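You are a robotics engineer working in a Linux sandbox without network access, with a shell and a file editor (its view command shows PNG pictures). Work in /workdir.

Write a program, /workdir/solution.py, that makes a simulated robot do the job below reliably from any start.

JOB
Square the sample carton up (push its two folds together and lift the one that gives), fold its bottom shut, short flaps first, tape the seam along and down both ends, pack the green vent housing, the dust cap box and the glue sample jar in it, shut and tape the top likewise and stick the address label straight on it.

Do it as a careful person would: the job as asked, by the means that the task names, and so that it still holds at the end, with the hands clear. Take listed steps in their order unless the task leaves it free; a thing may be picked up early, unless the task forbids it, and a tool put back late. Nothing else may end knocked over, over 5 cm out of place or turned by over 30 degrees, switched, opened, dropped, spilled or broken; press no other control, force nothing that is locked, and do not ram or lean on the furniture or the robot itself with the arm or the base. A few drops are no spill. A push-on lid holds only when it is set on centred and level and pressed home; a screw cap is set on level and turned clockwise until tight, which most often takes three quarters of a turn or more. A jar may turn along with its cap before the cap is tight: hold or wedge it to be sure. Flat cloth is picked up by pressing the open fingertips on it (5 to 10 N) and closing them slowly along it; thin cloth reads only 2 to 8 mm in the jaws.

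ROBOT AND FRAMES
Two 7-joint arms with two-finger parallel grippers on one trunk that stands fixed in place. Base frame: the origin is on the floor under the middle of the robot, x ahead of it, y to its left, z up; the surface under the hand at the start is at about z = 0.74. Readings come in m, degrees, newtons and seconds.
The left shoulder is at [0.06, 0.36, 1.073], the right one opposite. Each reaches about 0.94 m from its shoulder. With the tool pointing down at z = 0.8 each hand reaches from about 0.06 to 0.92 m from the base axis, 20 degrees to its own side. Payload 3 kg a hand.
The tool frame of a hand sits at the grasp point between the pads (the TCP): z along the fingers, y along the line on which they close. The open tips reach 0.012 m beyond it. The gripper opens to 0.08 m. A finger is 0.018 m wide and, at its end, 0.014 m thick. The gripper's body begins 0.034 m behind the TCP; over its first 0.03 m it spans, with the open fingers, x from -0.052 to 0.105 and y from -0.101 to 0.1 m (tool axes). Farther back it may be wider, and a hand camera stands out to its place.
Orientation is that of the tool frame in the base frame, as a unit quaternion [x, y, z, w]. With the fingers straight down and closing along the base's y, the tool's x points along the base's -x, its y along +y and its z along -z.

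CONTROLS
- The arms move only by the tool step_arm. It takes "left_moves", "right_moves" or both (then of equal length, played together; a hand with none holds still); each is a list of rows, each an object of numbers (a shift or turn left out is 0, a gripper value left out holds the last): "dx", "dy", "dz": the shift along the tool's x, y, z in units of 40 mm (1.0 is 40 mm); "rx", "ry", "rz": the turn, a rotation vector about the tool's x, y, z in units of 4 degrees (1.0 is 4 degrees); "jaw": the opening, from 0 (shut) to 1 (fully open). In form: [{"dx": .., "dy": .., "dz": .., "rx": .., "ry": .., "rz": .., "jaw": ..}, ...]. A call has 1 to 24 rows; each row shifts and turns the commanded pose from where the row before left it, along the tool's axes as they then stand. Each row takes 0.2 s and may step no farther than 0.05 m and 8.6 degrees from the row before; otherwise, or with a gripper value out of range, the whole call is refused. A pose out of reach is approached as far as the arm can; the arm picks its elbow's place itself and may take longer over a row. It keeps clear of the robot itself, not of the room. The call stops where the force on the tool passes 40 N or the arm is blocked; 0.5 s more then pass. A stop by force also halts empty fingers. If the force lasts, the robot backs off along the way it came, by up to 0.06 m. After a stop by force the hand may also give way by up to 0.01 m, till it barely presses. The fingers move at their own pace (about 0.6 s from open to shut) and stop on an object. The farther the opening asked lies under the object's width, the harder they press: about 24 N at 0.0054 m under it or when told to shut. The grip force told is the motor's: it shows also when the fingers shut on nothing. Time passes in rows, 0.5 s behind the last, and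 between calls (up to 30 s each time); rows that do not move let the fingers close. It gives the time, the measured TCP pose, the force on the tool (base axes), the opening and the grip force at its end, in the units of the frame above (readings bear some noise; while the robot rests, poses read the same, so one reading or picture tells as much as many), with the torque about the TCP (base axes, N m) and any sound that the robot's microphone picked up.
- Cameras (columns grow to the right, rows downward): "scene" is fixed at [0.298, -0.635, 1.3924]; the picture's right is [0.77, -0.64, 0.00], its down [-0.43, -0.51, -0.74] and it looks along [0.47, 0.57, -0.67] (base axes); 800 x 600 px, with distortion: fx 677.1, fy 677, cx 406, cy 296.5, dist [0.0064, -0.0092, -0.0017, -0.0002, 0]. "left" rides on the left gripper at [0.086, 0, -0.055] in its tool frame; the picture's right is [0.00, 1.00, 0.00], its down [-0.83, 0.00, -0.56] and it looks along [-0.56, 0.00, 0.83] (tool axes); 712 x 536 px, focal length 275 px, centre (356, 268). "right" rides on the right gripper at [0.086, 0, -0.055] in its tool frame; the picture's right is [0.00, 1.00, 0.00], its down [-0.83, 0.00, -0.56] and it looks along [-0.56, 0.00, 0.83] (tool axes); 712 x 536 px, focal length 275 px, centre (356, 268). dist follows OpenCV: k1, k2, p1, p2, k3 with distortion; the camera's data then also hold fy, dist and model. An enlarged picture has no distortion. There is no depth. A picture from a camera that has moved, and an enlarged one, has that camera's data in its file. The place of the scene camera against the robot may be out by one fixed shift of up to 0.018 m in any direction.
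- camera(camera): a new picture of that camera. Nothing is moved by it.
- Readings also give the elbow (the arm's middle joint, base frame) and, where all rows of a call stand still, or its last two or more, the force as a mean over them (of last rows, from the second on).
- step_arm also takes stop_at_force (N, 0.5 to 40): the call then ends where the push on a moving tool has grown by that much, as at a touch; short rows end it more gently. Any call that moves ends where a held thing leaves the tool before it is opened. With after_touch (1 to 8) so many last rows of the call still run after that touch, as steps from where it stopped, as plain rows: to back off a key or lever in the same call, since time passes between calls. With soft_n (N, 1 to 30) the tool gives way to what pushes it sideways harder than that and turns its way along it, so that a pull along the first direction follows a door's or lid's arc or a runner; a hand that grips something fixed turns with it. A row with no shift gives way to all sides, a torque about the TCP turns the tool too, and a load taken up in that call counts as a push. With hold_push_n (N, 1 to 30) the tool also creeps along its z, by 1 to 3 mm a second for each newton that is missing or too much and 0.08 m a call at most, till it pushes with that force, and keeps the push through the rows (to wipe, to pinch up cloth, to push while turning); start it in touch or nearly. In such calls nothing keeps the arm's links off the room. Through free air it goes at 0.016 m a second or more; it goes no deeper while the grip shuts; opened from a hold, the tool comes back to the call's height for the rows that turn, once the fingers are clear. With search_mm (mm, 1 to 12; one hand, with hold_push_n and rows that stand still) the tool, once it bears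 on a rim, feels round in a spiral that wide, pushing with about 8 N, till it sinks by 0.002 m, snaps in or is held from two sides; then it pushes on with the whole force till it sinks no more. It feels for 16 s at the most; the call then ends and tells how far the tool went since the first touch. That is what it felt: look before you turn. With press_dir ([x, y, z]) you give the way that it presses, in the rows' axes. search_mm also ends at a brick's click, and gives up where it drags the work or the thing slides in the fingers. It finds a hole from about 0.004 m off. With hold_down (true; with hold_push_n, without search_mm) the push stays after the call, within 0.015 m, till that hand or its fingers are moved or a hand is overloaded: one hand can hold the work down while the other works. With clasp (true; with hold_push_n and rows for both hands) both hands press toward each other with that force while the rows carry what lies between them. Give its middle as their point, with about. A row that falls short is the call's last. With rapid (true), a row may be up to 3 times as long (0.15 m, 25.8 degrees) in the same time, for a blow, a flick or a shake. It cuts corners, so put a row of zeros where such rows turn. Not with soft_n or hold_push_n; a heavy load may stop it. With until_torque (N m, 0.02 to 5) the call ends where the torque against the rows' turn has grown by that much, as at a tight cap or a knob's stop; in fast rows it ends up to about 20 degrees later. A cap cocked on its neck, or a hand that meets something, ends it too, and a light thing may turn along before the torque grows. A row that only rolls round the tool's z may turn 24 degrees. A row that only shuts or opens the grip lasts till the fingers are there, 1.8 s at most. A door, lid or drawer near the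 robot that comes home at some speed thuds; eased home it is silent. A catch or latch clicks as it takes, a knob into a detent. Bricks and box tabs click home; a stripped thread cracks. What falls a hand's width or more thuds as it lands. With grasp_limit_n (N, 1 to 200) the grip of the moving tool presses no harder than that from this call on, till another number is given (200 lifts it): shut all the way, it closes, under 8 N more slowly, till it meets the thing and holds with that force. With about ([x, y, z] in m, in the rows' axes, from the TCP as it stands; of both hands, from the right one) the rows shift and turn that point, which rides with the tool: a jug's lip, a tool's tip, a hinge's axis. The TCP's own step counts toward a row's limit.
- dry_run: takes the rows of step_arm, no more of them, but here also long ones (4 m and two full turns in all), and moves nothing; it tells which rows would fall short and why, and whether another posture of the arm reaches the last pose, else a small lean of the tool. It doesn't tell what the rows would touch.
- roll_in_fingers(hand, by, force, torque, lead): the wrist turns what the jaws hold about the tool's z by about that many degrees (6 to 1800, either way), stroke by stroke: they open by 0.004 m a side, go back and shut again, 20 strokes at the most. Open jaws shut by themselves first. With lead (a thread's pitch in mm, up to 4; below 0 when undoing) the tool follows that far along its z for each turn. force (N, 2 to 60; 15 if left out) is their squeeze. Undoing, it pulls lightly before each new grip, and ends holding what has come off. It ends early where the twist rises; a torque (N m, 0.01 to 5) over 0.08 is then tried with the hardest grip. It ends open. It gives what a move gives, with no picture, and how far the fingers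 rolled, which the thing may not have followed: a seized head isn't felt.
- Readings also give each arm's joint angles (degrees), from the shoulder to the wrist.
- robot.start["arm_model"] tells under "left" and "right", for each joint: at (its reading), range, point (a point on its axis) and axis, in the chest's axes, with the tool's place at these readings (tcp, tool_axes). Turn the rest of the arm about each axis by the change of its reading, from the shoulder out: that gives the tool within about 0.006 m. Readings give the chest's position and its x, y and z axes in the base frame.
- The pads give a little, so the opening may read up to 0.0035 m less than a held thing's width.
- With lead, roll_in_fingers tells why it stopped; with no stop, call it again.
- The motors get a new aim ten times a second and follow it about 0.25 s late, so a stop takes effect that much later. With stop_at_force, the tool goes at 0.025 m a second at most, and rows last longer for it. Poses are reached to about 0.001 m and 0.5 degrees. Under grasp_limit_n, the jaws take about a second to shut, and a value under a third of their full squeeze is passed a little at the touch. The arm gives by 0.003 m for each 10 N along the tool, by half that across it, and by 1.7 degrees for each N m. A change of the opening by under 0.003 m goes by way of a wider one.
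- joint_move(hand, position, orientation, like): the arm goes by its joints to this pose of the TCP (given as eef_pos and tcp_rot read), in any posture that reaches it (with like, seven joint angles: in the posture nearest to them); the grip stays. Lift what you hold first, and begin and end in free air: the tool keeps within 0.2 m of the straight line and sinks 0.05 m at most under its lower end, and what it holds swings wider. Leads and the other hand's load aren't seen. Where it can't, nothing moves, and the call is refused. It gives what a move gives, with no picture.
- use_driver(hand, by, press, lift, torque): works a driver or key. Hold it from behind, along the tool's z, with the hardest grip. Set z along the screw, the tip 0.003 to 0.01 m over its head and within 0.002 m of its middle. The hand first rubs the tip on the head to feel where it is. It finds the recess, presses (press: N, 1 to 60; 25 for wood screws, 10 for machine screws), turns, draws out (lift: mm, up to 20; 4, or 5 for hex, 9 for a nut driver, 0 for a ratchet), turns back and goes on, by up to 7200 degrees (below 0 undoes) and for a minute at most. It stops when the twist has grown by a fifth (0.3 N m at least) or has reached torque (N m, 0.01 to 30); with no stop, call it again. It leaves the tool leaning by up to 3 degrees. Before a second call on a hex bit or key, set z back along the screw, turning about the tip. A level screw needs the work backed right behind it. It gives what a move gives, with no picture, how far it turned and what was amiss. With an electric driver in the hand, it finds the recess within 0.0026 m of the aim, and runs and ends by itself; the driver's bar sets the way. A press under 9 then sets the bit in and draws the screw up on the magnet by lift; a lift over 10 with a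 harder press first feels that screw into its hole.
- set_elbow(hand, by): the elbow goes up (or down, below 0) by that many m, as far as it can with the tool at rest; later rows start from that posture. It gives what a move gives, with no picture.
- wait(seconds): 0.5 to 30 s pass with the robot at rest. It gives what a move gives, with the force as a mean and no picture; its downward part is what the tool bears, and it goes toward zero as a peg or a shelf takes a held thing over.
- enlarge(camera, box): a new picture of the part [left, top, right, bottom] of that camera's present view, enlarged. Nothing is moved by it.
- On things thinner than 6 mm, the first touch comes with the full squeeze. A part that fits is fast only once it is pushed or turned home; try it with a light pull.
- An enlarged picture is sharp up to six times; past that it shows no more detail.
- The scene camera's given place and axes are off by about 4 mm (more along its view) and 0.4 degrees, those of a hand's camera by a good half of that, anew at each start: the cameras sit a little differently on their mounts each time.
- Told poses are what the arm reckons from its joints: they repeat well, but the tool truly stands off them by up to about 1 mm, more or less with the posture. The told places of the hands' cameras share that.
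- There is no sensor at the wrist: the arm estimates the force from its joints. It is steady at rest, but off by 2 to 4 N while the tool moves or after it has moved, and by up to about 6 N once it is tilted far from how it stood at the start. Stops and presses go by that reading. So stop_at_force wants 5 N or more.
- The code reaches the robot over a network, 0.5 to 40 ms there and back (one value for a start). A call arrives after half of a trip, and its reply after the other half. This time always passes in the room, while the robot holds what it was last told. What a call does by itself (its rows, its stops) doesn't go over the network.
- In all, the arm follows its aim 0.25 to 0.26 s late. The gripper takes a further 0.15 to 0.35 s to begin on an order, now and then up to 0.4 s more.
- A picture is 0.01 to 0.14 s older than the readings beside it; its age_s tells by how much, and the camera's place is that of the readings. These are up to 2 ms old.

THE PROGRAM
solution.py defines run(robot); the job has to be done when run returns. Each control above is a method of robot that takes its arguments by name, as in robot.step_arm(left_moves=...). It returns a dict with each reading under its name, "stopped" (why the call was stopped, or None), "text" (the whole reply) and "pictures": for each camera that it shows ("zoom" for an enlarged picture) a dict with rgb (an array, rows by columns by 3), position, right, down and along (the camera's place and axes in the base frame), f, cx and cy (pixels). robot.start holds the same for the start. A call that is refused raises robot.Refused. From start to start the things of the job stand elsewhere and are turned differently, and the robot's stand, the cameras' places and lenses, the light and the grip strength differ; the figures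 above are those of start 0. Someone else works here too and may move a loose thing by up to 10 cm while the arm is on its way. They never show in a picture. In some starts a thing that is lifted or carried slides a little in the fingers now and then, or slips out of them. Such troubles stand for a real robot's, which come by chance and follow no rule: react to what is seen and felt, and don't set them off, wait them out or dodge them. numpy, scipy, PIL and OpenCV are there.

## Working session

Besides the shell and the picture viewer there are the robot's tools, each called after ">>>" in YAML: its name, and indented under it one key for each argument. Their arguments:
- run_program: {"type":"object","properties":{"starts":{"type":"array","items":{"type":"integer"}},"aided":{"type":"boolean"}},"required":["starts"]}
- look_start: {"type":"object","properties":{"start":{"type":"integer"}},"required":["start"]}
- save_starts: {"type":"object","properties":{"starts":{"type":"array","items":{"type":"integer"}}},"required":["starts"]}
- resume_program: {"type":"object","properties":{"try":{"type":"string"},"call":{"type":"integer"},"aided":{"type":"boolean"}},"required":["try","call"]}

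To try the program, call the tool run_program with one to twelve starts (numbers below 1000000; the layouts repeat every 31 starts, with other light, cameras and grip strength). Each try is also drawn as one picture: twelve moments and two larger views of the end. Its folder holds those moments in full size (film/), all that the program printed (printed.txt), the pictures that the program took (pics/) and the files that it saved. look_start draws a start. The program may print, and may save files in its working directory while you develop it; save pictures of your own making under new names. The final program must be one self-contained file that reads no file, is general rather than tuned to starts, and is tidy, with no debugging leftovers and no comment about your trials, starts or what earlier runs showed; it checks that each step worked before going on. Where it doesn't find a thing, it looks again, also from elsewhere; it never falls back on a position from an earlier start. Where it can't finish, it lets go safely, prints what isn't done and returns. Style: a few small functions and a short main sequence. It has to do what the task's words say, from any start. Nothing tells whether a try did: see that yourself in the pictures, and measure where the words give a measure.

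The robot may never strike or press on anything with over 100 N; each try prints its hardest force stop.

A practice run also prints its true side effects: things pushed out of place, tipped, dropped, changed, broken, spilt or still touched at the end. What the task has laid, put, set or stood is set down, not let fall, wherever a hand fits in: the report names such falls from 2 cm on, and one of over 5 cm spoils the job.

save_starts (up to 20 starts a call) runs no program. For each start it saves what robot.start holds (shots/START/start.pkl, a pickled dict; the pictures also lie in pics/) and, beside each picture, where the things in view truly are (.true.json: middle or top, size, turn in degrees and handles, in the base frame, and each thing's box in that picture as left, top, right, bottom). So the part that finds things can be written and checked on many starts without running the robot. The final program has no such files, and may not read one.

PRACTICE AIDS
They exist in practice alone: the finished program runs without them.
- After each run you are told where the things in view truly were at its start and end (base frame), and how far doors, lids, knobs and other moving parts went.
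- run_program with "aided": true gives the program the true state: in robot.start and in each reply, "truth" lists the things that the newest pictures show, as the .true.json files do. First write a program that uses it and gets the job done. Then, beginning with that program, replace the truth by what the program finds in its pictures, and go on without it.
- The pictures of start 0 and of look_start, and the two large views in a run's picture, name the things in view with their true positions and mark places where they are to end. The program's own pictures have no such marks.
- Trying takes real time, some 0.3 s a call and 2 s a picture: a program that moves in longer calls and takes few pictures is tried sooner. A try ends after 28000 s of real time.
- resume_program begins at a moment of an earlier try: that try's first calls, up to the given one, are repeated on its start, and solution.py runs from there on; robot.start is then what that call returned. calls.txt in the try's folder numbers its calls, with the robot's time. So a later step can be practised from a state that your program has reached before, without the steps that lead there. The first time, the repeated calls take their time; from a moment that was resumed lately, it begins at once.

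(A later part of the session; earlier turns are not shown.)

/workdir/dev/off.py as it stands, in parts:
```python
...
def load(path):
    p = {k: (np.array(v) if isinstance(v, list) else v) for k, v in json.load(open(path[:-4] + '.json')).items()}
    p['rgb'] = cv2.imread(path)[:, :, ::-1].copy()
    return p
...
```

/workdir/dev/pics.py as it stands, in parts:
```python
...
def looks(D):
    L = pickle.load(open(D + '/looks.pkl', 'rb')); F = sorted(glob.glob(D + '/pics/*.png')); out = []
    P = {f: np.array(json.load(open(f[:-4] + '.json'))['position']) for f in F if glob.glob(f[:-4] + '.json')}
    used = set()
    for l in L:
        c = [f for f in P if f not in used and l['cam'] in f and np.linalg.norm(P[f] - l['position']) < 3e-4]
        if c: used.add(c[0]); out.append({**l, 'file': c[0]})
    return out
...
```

```bash
cd /workdir && cat dev/plan.py dev/mock2.py mo2; cat dev/pics.py
```

```text
# goods planner alone, on all layouts (+ jitter); draws them
import sys, numpy as np, pickle, cv2, time
K = {}; exec(open('/workdir/dev/mock.py').read(), K); exec(open('/workdir/dev/lay.py').read(), K)
S = {}; exec("".join(open('/workdir/' + f).read() for f in ("src/a_base.py", "src/c_job.py", "dev/log.py", "dev/aid.py")), S)
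globals().update({k: S[k] for k in ("at", "rz", "GOODS", "transform", "TABLE")})
def bench_of(n):
    d = K["layout"](n); c, y = K["flat"](d); d["sample carton"] = dict(centre=c, yaw=y)
    d.update(pickle.load(open('/workdir/dev/guns.pkl', 'rb')).get(n, {})); d.setdefault("red tape gun", dict(centre=[.8, c[1] - .46, .769], yaw=0))
    b = {k: S["true_pose"](k, d) for k in S["NAMES"]}; S["neighbour"](b); return b
def draw(bench, title):
    im = np.full((200, 300, 3), 255, np.uint8); px = lambda P: np.int32([[(.45 - p[1]) * 450, (.95 - p[0]) * 450] for p in P])
    box = lambda P, s: px(transform(P, [(a * s[0] / 2, b * s[1] / 2, 0) for a, b in ((1, 1), (1, -1), (-1, -1), (-1, 1))]))
    for P, s in S["obstacles"](bench, GOODS): cv2.polylines(im, [box(P, s)], True, (0, 0, 0))
    cv2.polylines(im, [box(bench[S["FLAT"]] @ at(0, -.08), (.26, .4))], True, (0, 120, 200))
    for (k, s), col in zip(GOODS.items(), ((0, 160, 0), (200, 0, 200), (0, 60, 120))):
        if k in bench: cv2.fillPoly(im, [box(bench[k], s)], col)
    cv2.polylines(im, [px([(.54, -1), (.54, 1)]), px([(0, .325), (1, .325)]), px([(0, 0), (1, 0)])], False, (180, 180, 180)); cv2.putText(im, title, (2, 14), 0, .5, (0, 0, 255)); cv2.rectangle(im, (0, 0), (299, 199), 0)
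    return im

def random_bench(seed):
    r = np.random.default_rng(seed); b = bench_of(seed % 31); y0 = transform(b[S["FLAT"]], (0, .12, 0))[1]
    for k in GOODS: del b[k]
    for k in GOODS:
        while 1:
            P = at(r.uniform(.58, .8), y0 + r.uniform(.04, .33), TABLE) @ rz(r.uniform(0, 360)); f = S["footprint"](P, k)
            if S["clearance"](f, S["obstacles"](b)[:-1] + [(b[S["FLAT"]] @ at(0, -.08), (.26, .4, .1))]) > .015 and f[:, 0].min() > .545: b[k] = P; break
    S["neighbour"](b); return b
def simulate(b):
    class R: start = {h + k: v for h in ("left", "right") for k, v in (("_eef_pos", [.6, 0, 1]), ("_tcp_rot", [0, 1, 0, 0]), ("_opening", .05))}
    H = S["Hand"]; H.move = H.travel = lambda *a, **k: None; H.grip = lambda s, w: w or .05
    for k in ("find", "flare", "check_packed", "bring_to_work"): S[k] = lambda *a: None
    out = []; arms = S["Arms"](R); pk = S.setdefault("pk0", S["pick_up"])
    def pick(arms, bench, name, hands, slants):
        m, h, a = S["best_grasp"](hands, bench, name, slants); out.append(f"{'P' if len(slants) == 1 else h.name[0]}{name[-3:]}{m*1000:.0f}"); return pk(arms, bench, name, hands, slants)
    S["pick_up"] = pick; sl = S.setdefault("sl0", S["slide_free"]); S["find"] = lambda arms, bench, name, hand: bench[name]
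    def slide(arms, bench, name):
        got = []; H.move = lambda s, *p, **k: got.append(p); sl(arms, bench, name); a, c, _ = got[1]
        bench[name] = at(*(c - a)[:3, 3]) @ bench[name]; out.append(f"S{name[-3:]}{S['clearance'](S['footprint'](bench[name], name), S['obstacles'](bench, [name]))*1000:.0f}")
    S["slide_free"] = slide
    try: S["clear_work_area"](arms, b); out.append("|"); b[S["CARTON"]] = S["WORK"]; S["pack"](arms, b); return True, out
    except S["Failed"] as e: return False, out + [str(e)]
if __name__ == "__main__":
    bad = []; n = 0
    for i in eval(sys.argv[1]):
        b = bench_of(i) if i < 31 else random_bench(i); im = draw(b, str(i)); t = time.time(); ok, out = simulate(b); n += len(out) - 4
        if not ok or i < 31 or len(out) > 9: print(i, *out)
        if not ok: bad.append(np.vstack([im, draw(b, "end")]))
    print("moves", n, "bad", len(bad))
    if bad: cv2.imwrite('/workdir/v/m.png', np.hstack(bad[:5]))
# kinematic + rough collision dry run of the whole program
import sys, types, numpy as np, pickle, os
K = {}; exec(open('/workdir/dev/mock.py').read(), K); exec(open('/workdir/dev/col.py').read(), K); exec(open('/workdir/dev/lay.py').read(), K)
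def dry(n, first=0, last=99, lim=.004, pre=""):
    S = {}; exec("".join(open('/workdir/' + f).read() for f in ("src/a_base.py", "src/c_job.py", "dev/log.py", "dev/aid.py")) + pre, S)
    S["MOCK"] = True; at, rz, V = S["at"], S["rz"], K["V"]
    d = K["layout"](n); c, y = K["flat"](d); d["sample carton"] = dict(name="sample carton", centre=c, yaw=y, tilt=0)
    known = pickle.load(open('/workdir/dev/guns.pkl', 'rb')) if os.path.exists('/workdir/dev/guns.pkl') else {}
    if n in known: d.update(known[n])
    d.setdefault("red tape gun", dict(name="red tape gun", centre=[.8, c[1] - .46, .769], yaw=0, tilt=0))
    st = pickle.load(open(f'/workdir/shots/{n}/start.pkl', 'rb'))
    pose = {h: [K["T"](st[h + "_eef_pos"], K["Rot"].from_quat(st[h + "_tcp_rot"]).as_matrix())] for h in ("left", "right")}
    m = K["Mock"](pose, d.values(), {h: st[h + "_joint angles"] for h in pose})
    out = {}; held = {}; box = {}
    def note(k, v):
        k = (S["STAGE"], k[0], k[1]); out[k] = min(out.get(k, 9e9), v)
    old = S["begin"]
    def begin(name, arms, bench):
        S["STAGE"] = name; S["B_"] = bench
        if S["GUN"] not in bench:
            for k in S["NAMES"]: bench[k] = S["true_pose"](k)
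            S["neighbour"](bench)
    S["begin"] = begin
    def caller():
        f = sys._getframe(1); o = []
        while f: o.append(f.f_code.co_name); f = f.f_back
        return o
    def step(left_moves=None, right_moves=None, **kw):
        st = caller(); tag = [x for x in st if x not in ("step", "call", "play", "_play", "move", "both")][:2]; tag = "<".join(tag)
        mv = {h: r for h, r in (("left", left_moves), ("right", right_moves)) if r}; bench = S["B_"]; stage = S["STAGE"]; W = bench.get(S["CARTON"])
        ob = dict(table=(at(.54, 0, .74), V(0, -1, -.04), V(.7, 1, 0)), board=(at(.95, -.3, .74) @ S["ry"](25), V(0, -.3, 0), V(.01, .3, .3)))
        L = S["true_pose"](S["LABEL"]); ob["feeder"] = (L, V(-.033, -.06, 0), V(.085, .06, .075))
        if "label" not in stage: ob["label"] = (L, V(-.057, -.038, .07), V(0, .038, .076))
        if "tape" not in stage: G = S["true_pose"](S["GUN"]); ob["gun"] = (G, V(-.05, -.05, 0), V(.05, .05, .054)); ob["gunh"] = (G, V(-.19, -.036, 0), V(0, -.014, .046))
        for k, s in S["GOODS"].items():
            if k in bench and k not in held.values() and first <= 1: ob["good " + k[:3]] = (S["true_pose"](k), V(-s[0] / 2, -s[1] / 2, 0), V(s[0] / 2, s[1] / 2, s[2]))
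        hh = {"tape the bottom": .184, "tape the top": .105, "stick the label on": .105, "fold the bottom": .17, "fold the top": .095}.get(stage)
        if hh: ob["carton"] = (W, V(-.083, -.123, 0), V(.083, .123, hh))
        if "pack_one" in st:
            for s in (1, -1):
                ob[f"carton end{s}"] = (W, V(-.08, s * .12, 0), V(.08, s * .123, .18)); ob[f"carton side{s}"] = (W, V(s * .08, -.12, 0), V(s * .083, .12, .103))
                ob[f"carton flap{s}"] = (W @ at(s * .08, 0, .103) @ S["ry"](s * 52), V(-.0015, -.12, 0), V(.0015, .12, .08))
        for i in range(len(next(iter(mv.values())))):
            for h, rows in mv.items():
                g = lambda k: rows[i].get(k, 0); was = m.cmd[h]
                m.cmd[h] = m.cmd[h] @ at(*V(g("dx"), g("dy"), g("dz")) * .04) @ S["turn"](V(g("rx"), g("ry"), g("rz")) * 4)
                if "slide_free" in st and max(was[2, 3], m.cmd[h][2, 3]) < .795:
                    k = min(S["GOODS"], key=lambda k: K["dist"](S["true_pose"](k), was)); t = d[S["NAMES"][k]]; t["centre"] = t["centre"] + (m.cmd[h] - was)[:3, 3] * (1, 1, 0); ob.pop("good " + k[:3], 0)
                m.q[h], w, mg = K["track"]([m.cmd[h]], h, m.q[h], False)
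                if w > .003: note((tag, h[0] + " REACH"), -w * 1000)
                elif mg < 5: note((tag, h[0] + " joint margin"), mg)
                if "jaw" in rows[i]:
                    m.o[h] = rows[i]["jaw"] * .08
                    if m.o[h] == 0:
                        if "take_gun" in st: m.o[h] = .022
                        if "bring_to_work" in st: m.o[h] = .003
                        if "pick_up" in st:
                            k = min(S["GOODS"], key=lambda k: K["dist"](S["true_pose"](k), m.cmd[h])); held[h] = k; m.o[h] = S["GOODS"][k][1]; box[h] = np.linalg.inv(m.cmd[h]) @ S["true_pose"](k)
                    elif h in held:
                        P = m.cmd[h] @ box[h]; t = d[S["NAMES"][held.pop(h)]]; t["centre"] = P[:3, 3]; t["yaw"] = S["heading"](P)
                        if "set_aside" in st: note(("moved " + h[0] + " " + t["name"][:5], f"{P[0,3]:.2f},{P[1,3]:.2f}"), t["yaw"])
                v, what = K["against"](m.q[h], h, m.o[h], ob, ["table"] + ["carton"] * ("pack_one" not in st) + ["good"] * ("pack_one" in st or "set_aside" in st))
                if v < lim: note((tag, what), v * 1000)
            if K["dist"](m.cmd["left"], m.cmd["right"]) < .35:
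                v, what = K["between"](m.q["left"], m.o["left"], m.q["right"], m.o["right"])
                if v < lim + .004: note((tag, "HANDS " + what), v * 1000)
        m.t += .5 + .2 * (i + 1)
        return {**m.read("heard rip snap" if "tape_seam" in st else ""), "right_gripper_force": 17}
    m.step_arm = step
    req = S["require"]
    S["require"] = lambda c, t: req(c, t) if "room" in t else None
    drag = S["drag_into_place"]; fnd = S["find"]; seen = []
    def find(arms, bench, name, hand):
        if name == S["FLAT"]:
            if seen: d["sample carton"].update(centre=bench[name][:3, 3], yaw=-90); note(("place", ""), bench[name][1, 3] * 1000)
            seen.append(1)
        if name == S["GUN"]: return bench[name]
        return fnd(arms, bench, name, hand)
    S["find"] = find; S["FIRST"], S["LAST"] = first, last
    os.chdir("/tmp"); S["run"](m)
    print(f"--- {n}: {m.t:.0f}s {S['COUNT'][0]} calls", *[l for l in S["LOG"] if l.startswith(("CRASH", "FAILED"))])
    for k, v in out.items(): print("  ", k[0][:4] + k[0][-4:], k[1], k[2], round(v))
if __name__ == "__main__":
    for n in eval(sys.argv[1]): dry(n, *map(int, sys.argv[2:]), pre=os.environ.get("PRE", ""))
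#!/bin/bash
# mo2 first last [layouts] : mock on all distinct layouts, findings grouped (known harmless ones left out)
cd /workdir; export OMP_NUM_THREADS=1
python3 dev/mock2.py "${3:-[0,1,2,3,4,5,7,8,9,10,11,12,14,15,16,17,20,21,22,23,26,27,28,30]}" $1 $2 > /tmp/m1.txt 2>&1
grep -vE "l.cam-table -8|bar-bar 3|(make_room|pack_one).*(l5b-carton|flange-carton flap1 -?[0-3]|cam-carton flap-1 -?[0-3])|joint margin [2-5]|stick_label.*r.cam-carton|l7-l5b [3-8]" /tmp/m1.txt | python3 -c "
import sys,collections
G=collections.OrderedDict()
for l in sys.stdin:
    w=l.split()
    if l.startswith('---'): n=w[1][:-1]; len(w)>5 and print(l[:400].strip())
    elif l.startswith('   ') and 'moved' not in l and 'place ' not in l: G.setdefault(' '.join(w[:-1]),[]).append(n+':'+w[-1])
    elif not l.startswith('   '): print(l[:200].strip())
for k,v in G.items(): print(k, ' '.join(v) if len(v)<9 else f'{len(v)}x, worst '+min(v,key=lambda s:float(s.split(':')[1])))"
import pickle, glob, json, numpy as np
def looks(D):
    L = pickle.load(open(D + '/looks.pkl', 'rb')); F = sorted(glob.glob(D + '/pics/*.png')); out = []
    P = {f: np.array(json.load(open(f[:-4] + '.json'))['position']) for f in F if glob.glob(f[:-4] + '.json')}
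    used = set()
    for l in L:
        c = [f for f in P if f not in used and l['cam'] in f and np.linalg.norm(P[f] - l['position']) < 3e-4]
        if c: used.add(c[0]); out.append({**l, 'file': c[0]})
    return out
if __name__ == '__main__':
    import sys, re
    for r in sys.argv[2:]:
        for D in sorted(glob.glob(f'/workdir/runs/{r}*')):
            print(*[l['file'] for l in looks(D) if re.search(sys.argv[1], l['tag'] + ' ' + l['cam'])], end=' ')
```

```bash
cd /workdir && D=$(ls -d runs/060*65); cut -c1-210 $D/log.txt | head -30; python3 - <<E
import pickle
for l in pickle.load(open('$D/looks.pkl','rb'))[:12]: print(l['call'],l['tag'],l['cam'],{k[:5]:(v['centre'],v['yaw']) for k,v in l['truth'].items() if 'housing' in k or 'box' in k or 'jar' in k})
E
cat lg tl
```

```text
== find the things (call 0) {}
#1 2s travel<survey L[669,120,1061] e0,0,0 F1,0,0 o80.0 q(15,19,7,94,-3,67,23) R[670,-299,1061] e0,1,0 F2,0,1 o80.0 q(3,12,3,105,-1,64,6) | c[674,-219,742 -83 0] w2 b0,-0,0,0 t0,?,0,0
#4 5s travel<survey L[722,52,1024] e0,0,0 F-1,0,0 o80.0 q(14,37,15,73,-10,72,-30) R[704,-594,1024] e1,0,1 F2,1,-1 o80.0 q(-14,26,-7,89,4,65,-12) | c[674,-219,742 -83 0] w2 b?,-0,?,0 t0,-0,?,0
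== clear the work area (call 6) {'vent housing': (0.757, -0.021, -141.0), 'dust cap box': (0.732, 0.163, -107.0), 'glue jar': (0.613, 0.22, 107.0), 'tape gun': (0.902, -0.6196, 23.0), 'label': (0.915, 0.064, -6
#7 7s travel<park R[519,-560,1058] e-1,0,-1 F1,0,1 o80.0 q(-17,-7,-6,129,-1,58,-68) | c[674,-219,742 -83 0] w2 b0,-0,0,0 t0,?,0,?
#8 12s travel<pick_up L[757,-23,853] e0,-2,2 F0,1,1 o80.0 q(38,58,-9,65,-19,52,84) | c[674,-219,742 -83 0] w2 b0,-0,0,0 t0,?,0,0
#10 14s pick_up<set_aside L[756,-21,765] e-1,0,-1 F0,1,1 o80.0 q(38,68,-10,59,-19,48,86) |  w2 b0,-0,0,0 t0,?,0,0
#11 15s grip<pick_up L[756,-21,765] e-1,0,-1 F0,1,1 o45.6 q(38,68,-10,59,-19,48,86) |  w2 b0,-0,0,0 t0,?,0,0
#12 21s travel<set_aside L[820,239,779] e0,-1,-2 F0,0,0 o45.6 q(4,55,4,86,-23,16,27) |  w2 b?,-0,?,0 t0,-0,?,0
#13 22s set_aside<clear_work_area L[820,240,766] e0,0,0 F0,1,0 o45.6 q(4,57,4,86,-23,14,26) |  w2 b?,-0,?,0 t0,-0,?,0
#14 23s grip<set_aside L[820,240,766] e0,0,0 F1,2,0 o80.0 q(4,57,4,86,-23,14,26) |  w2 b?,-0,?,0 t0,-0,?,0
#15 24s set_aside<clear_work_area L[819,240,850] e-1,0,-1 F0,0,-1 o80.0 q(2,46,7,91,-22,20,24) |  w2 b?,-0,?,0 t0,-0,?,0
== square the carton up (call 16) {'vent housing': (0.82, 0.24, 180.0), 'dust cap box': (0.732, 0.163, -107.0), 'glue jar': (0.613, 0.22, 107.0), 'tape gun': (0.902, -0.6196, 23.0), 'label': (0.915, 0.064, -6.0
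#17 28s travel<park L[522,523,1059] e2,3,-1 F2,1,0 o80.0 q(-28,-9,9,131,2,58,-66) |  w2 b?,-0,?,0 t?,-0,?,0
#18 30s travel<drag_into_place R[659,-299,995] e2,-1,0 F2,1,1 o80.0 q(-2,14,8,112,-2,54,8) |  w2 b0,-0,0,0 t0,-0,0,0
   ! not seen flat carton
#21 32s travel<drag_into_place R[686,-329,774] e-1,-1,0 F1,0,-1 o80.0 q(-2,40,5,108,-7,32,0) |  w2 b0,-0,0,0 t0,-0,0,0
#22 34s drag_into_place<square_up R[687,-329,765] e0,-1,6 F-2,-2,14 o80.0 q(-2,41,5,108,-7,31,0) |  w2 b0,-0,0,0 t0,-0,0,0
#23 38s drag_into_place<square_up R[648,-330,765] e3,0,6 F7,-1,8 o80.0 q(-1,37,4,117,-5,26,6) |  w2 b0,-0,0,0 t0,-0,0,0
#24 41s travel<drag_into_place R[619,-300,996] e0,0,1 F2,-1,0 o80.0 q(-1,7,8,121,-1,51,7) |  w2 b0,-0,0,0 t0,-0,0,0
   ! not seen flat carton
#27 43s travel<drag_into_place R[687,-330,774] e0,-1,0 F1,-1,0 o80.0 q(-2,40,4,108,-6,32,0) |  w2 b0,-0,0,0 t0,-0,0,0
#28 44s drag_into_place<square_up R[688,-328,765] e0,0,6 F-5,-1,14 o80.0 q(-3,42,6,107,-7,32,1) |  w2 b0,-0,0,0 t0,0,0,0
#29 48s drag_into_place<square_up R[648,-330,765] e3,0,6 F5,0,12 o80.0 q(-2,37,4,117,-6,26,7) |  w2 b0,-0,0,0 t0,0,0,0
#30 51s travel<drag_into_place R[618,-301,995] e-1,-1,0 F1,2,0 o80.0 q(-2,7,8,122,-1,52,6) |  w2 b0,-0,0,0 t0,0,0,0
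   ! not seen flat carton
#33 53s travel<drag_into_place R[688,-329,774] e0,-1,0 F0,-1,0 o80.0 q(-2,40,5,108,-6,33,0) |  w2 b0,-0,0,0 t0,0,0,0
#34 55s drag_into_place<square_up R[688,-328,764] e0,0,5 F-1,1,11 o80.0 q(-2,41,5,108,-6,31,0) |  w2 b0,-0,0,0 t0,-0,0,0
#35 59s drag_into_place<square_up R[648,-330,764] e3,0,5 F7,-1,10 o80.0 q(-1,37,3,117,-5,26,6) |  w2 b0,-0,0,0 t0,-0,0,0
#36 61s travel<drag_into_place R[616,-300,994] e-2,0,-1 F0,0,0 o80.0 q(0,7,6,122,-1,51,7) |  w2 b0,-0,0,0 t0,-0,0,0
2 survey left {'green': ([0.757, -0.021, 0.755], -141.0), 'dust ': ([0.732, 0.163, 0.758], -107.0), 'glue ': ([0.613, 0.22, 0.762], 107.0)}
3 survey right {'green': ([0.757, -0.021, 0.755], -141.0), 'dust ': ([0.732, 0.163, 0.758], -107.0), 'glue ': ([0.613, 0.22, 0.762], 107.0)}
5 survey left {'green': ([0.757, -0.021, 0.755], -141.0), 'dust ': ([0.732, 0.163, 0.758], -107.0), 'glue ': ([0.613, 0.22, 0.762], 107.0)}
6 survey right {'green': ([0.757, -0.021, 0.755], -141.0), 'dust ': ([0.732, 0.163, 0.758], -107.0), 'glue ': ([0.613, 0.22, 0.762], 107.0)}
9 find<pick_up left {'green': ([0.757, -0.021, 0.755], -141.0), 'dust ': ([0.732, 0.163, 0.758], -107.0), 'glue ': ([0.613, 0.22, 0.762], 107.0)}
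16 find<set_aside left {'green': ([0.82, 0.24, 0.755], 180.0), 'dust ': ([0.732, 0.163, 0.758], -107.0), 'glue ': ([0.613, 0.22, 0.762], 107.0)}
19 find<drag_into_place right {'green': ([0.82, 0.24, 0.755], 180.0), 'dust ': ([0.732, 0.163, 0.758], -107.0), 'glue ': ([0.613, 0.22, 0.762], 107.0)}
20 find<drag_into_place scene {'green': ([0.82, 0.24, 0.755], 180.0), 'dust ': ([0.732, 0.163, 0.758], -107.0)}
25 find<drag_into_place right {'green': ([0.82, 0.24, 0.755], 180.0), 'dust ': ([0.732, 0.163, 0.758], -107.0)}
26 find<drag_into_place scene {'green': ([0.82, 0.24, 0.755], 180.0), 'dust ': ([0.732, 0.163, 0.758], -107.0)}
31 find<drag_into_place right {'green': ([0.82, 0.24, 0.755], 180.0), 'dust ': ([0.732, 0.163, 0.758], -107.0)}
32 find<drag_into_place scene {'green': ([0.82, 0.24, 0.755], 180.0), 'dust ': ([0.732, 0.163, 0.758], -107.0)}
#!/bin/bash
# lg first last : log lines of the last run (env D) by call number, without joints
cd /workdir; D=${D:-$(ls -d runs/* | tail -1)}
awk -v a=${1:-0} -v b=${2:-9999} '/^#/{n=substr($1,2)+0} n>=a&&n<=b' $D/log.txt | sed -E "${Q:-s/ q\([^)]*\)//g}" | sed -E "s/<[a-z_<>]+//; s/ o(79|80)\.[0-9]//g; s/ \{.*//" | cut -c1-${W:-230}
#!/bin/bash
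# tl REGEX : short log lines of the last run (env D)
cd /workdir; D=${D:-$(ls -d runs/* | tail -1)}
grep -hE "$1" $D/log.txt | sed -E 's/ q\([^)]*\)//g; s/\| c?.*//; s/<[a-z_]*//; s/ [RL]\[[^]]*\]//; s/ len.*//; s/ \{.*//' | cut -c1-${W:-150}
```

```bash
cd /workdir && ls -d runs/*65; D=$(ls -d runs/*65|tail -1); grep -n -B8 -A2 'FAILED' $D/log.txt | sed -E 's/ q\([^)]*\)//g; s/\|.*//' | cut -c1-200; python3 - <<E
import pickle
for l in pickle.load(open('$D/looks.pkl','rb'))[-3:]: print(l['call'],l['tag'],l['cam'],{k[:5]:(v['centre'],v['yaw']) for k,v in l['truth'].items() if 'housing' in k or 'box' in k or 'jar' in k})
E
ls $D; tail -3 $D/calls.txt | cut -c1-200
```

```text
runs/060_start65
runs/063_start65
2-#1 2s travel<survey L[669,120,1061] e0,0,0 F1,0,0 o80.0 R[669,-300,1061] e0,0,0 F2,-1,1 o80.0 
3-#4 4s travel<survey L[721,52,1024] e-1,0,0 F-1,0,0 o80.0 R[704,-595,1023] e1,-1,0 F1,1,0 o80.0 
4-== clear the work area (call 6) {'vent housing': (0.757, -0.021, -141.0), 'dust cap box': (0.732, 0.163, -107.0), 'glue jar': (0.613, 0.22, 107.0), 'tape gun': (0.902, -0.6196, 23.0), 'label': (0.91
5-#7 7s travel<park R[520,-559,1059] e-1,1,-1 F2,0,0 o80.0 
6-#8 12s travel<pick_up L[757,-22,851] e0,-1,0 F2,2,0 o80.0 
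7-#10 14s pick_up<set_aside L[758,-22,779] e1,0,13 F-3,5,21 o80.0 
8-   ! 11 grip<pick_up stopped in row 1 (left hand): the force on the tool passed its limit at 40 N (the readings are from after the stop); the commanded pose is now the measured one
9-#11 15s grip<pick_up L[759,-24,779] e0,0,0 F0,1,1 o4.0 
10:FAILED ['clear_work_area', 'attempt', 'set_aside', 'pick_up', 'grip', 'move', '_play', 'play', 'require'] stopped in row 1 (left hand): the force on the tool passed its limit at 40 N (the readings 
5 survey left {'green': ([0.757, -0.021, 0.755], -141.0), 'dust ': ([0.732, 0.163, 0.758], -107.0), 'glue ': ([0.613, 0.22, 0.762], 107.0)}
6 survey right {'green': ([0.757, -0.021, 0.755], -141.0), 'dust ': ([0.732, 0.163, 0.758], -107.0), 'glue ': ([0.613, 0.22, 0.762], 107.0)}
9 find<pick_up left {'green': ([0.757, -0.021, 0.755], -141.0), 'dust ': ([0.732, 0.163, 0.758], -107.0), 'glue ': ([0.613, 0.22, 0.762], 107.0)}
aims.pkl
calls.txt
film
film.png
log.txt
looks.pkl
pics
printed.txt
solution.py
9 11.5 s camera
10 13.6 s step_arm
11 14.9 s step_arm
```

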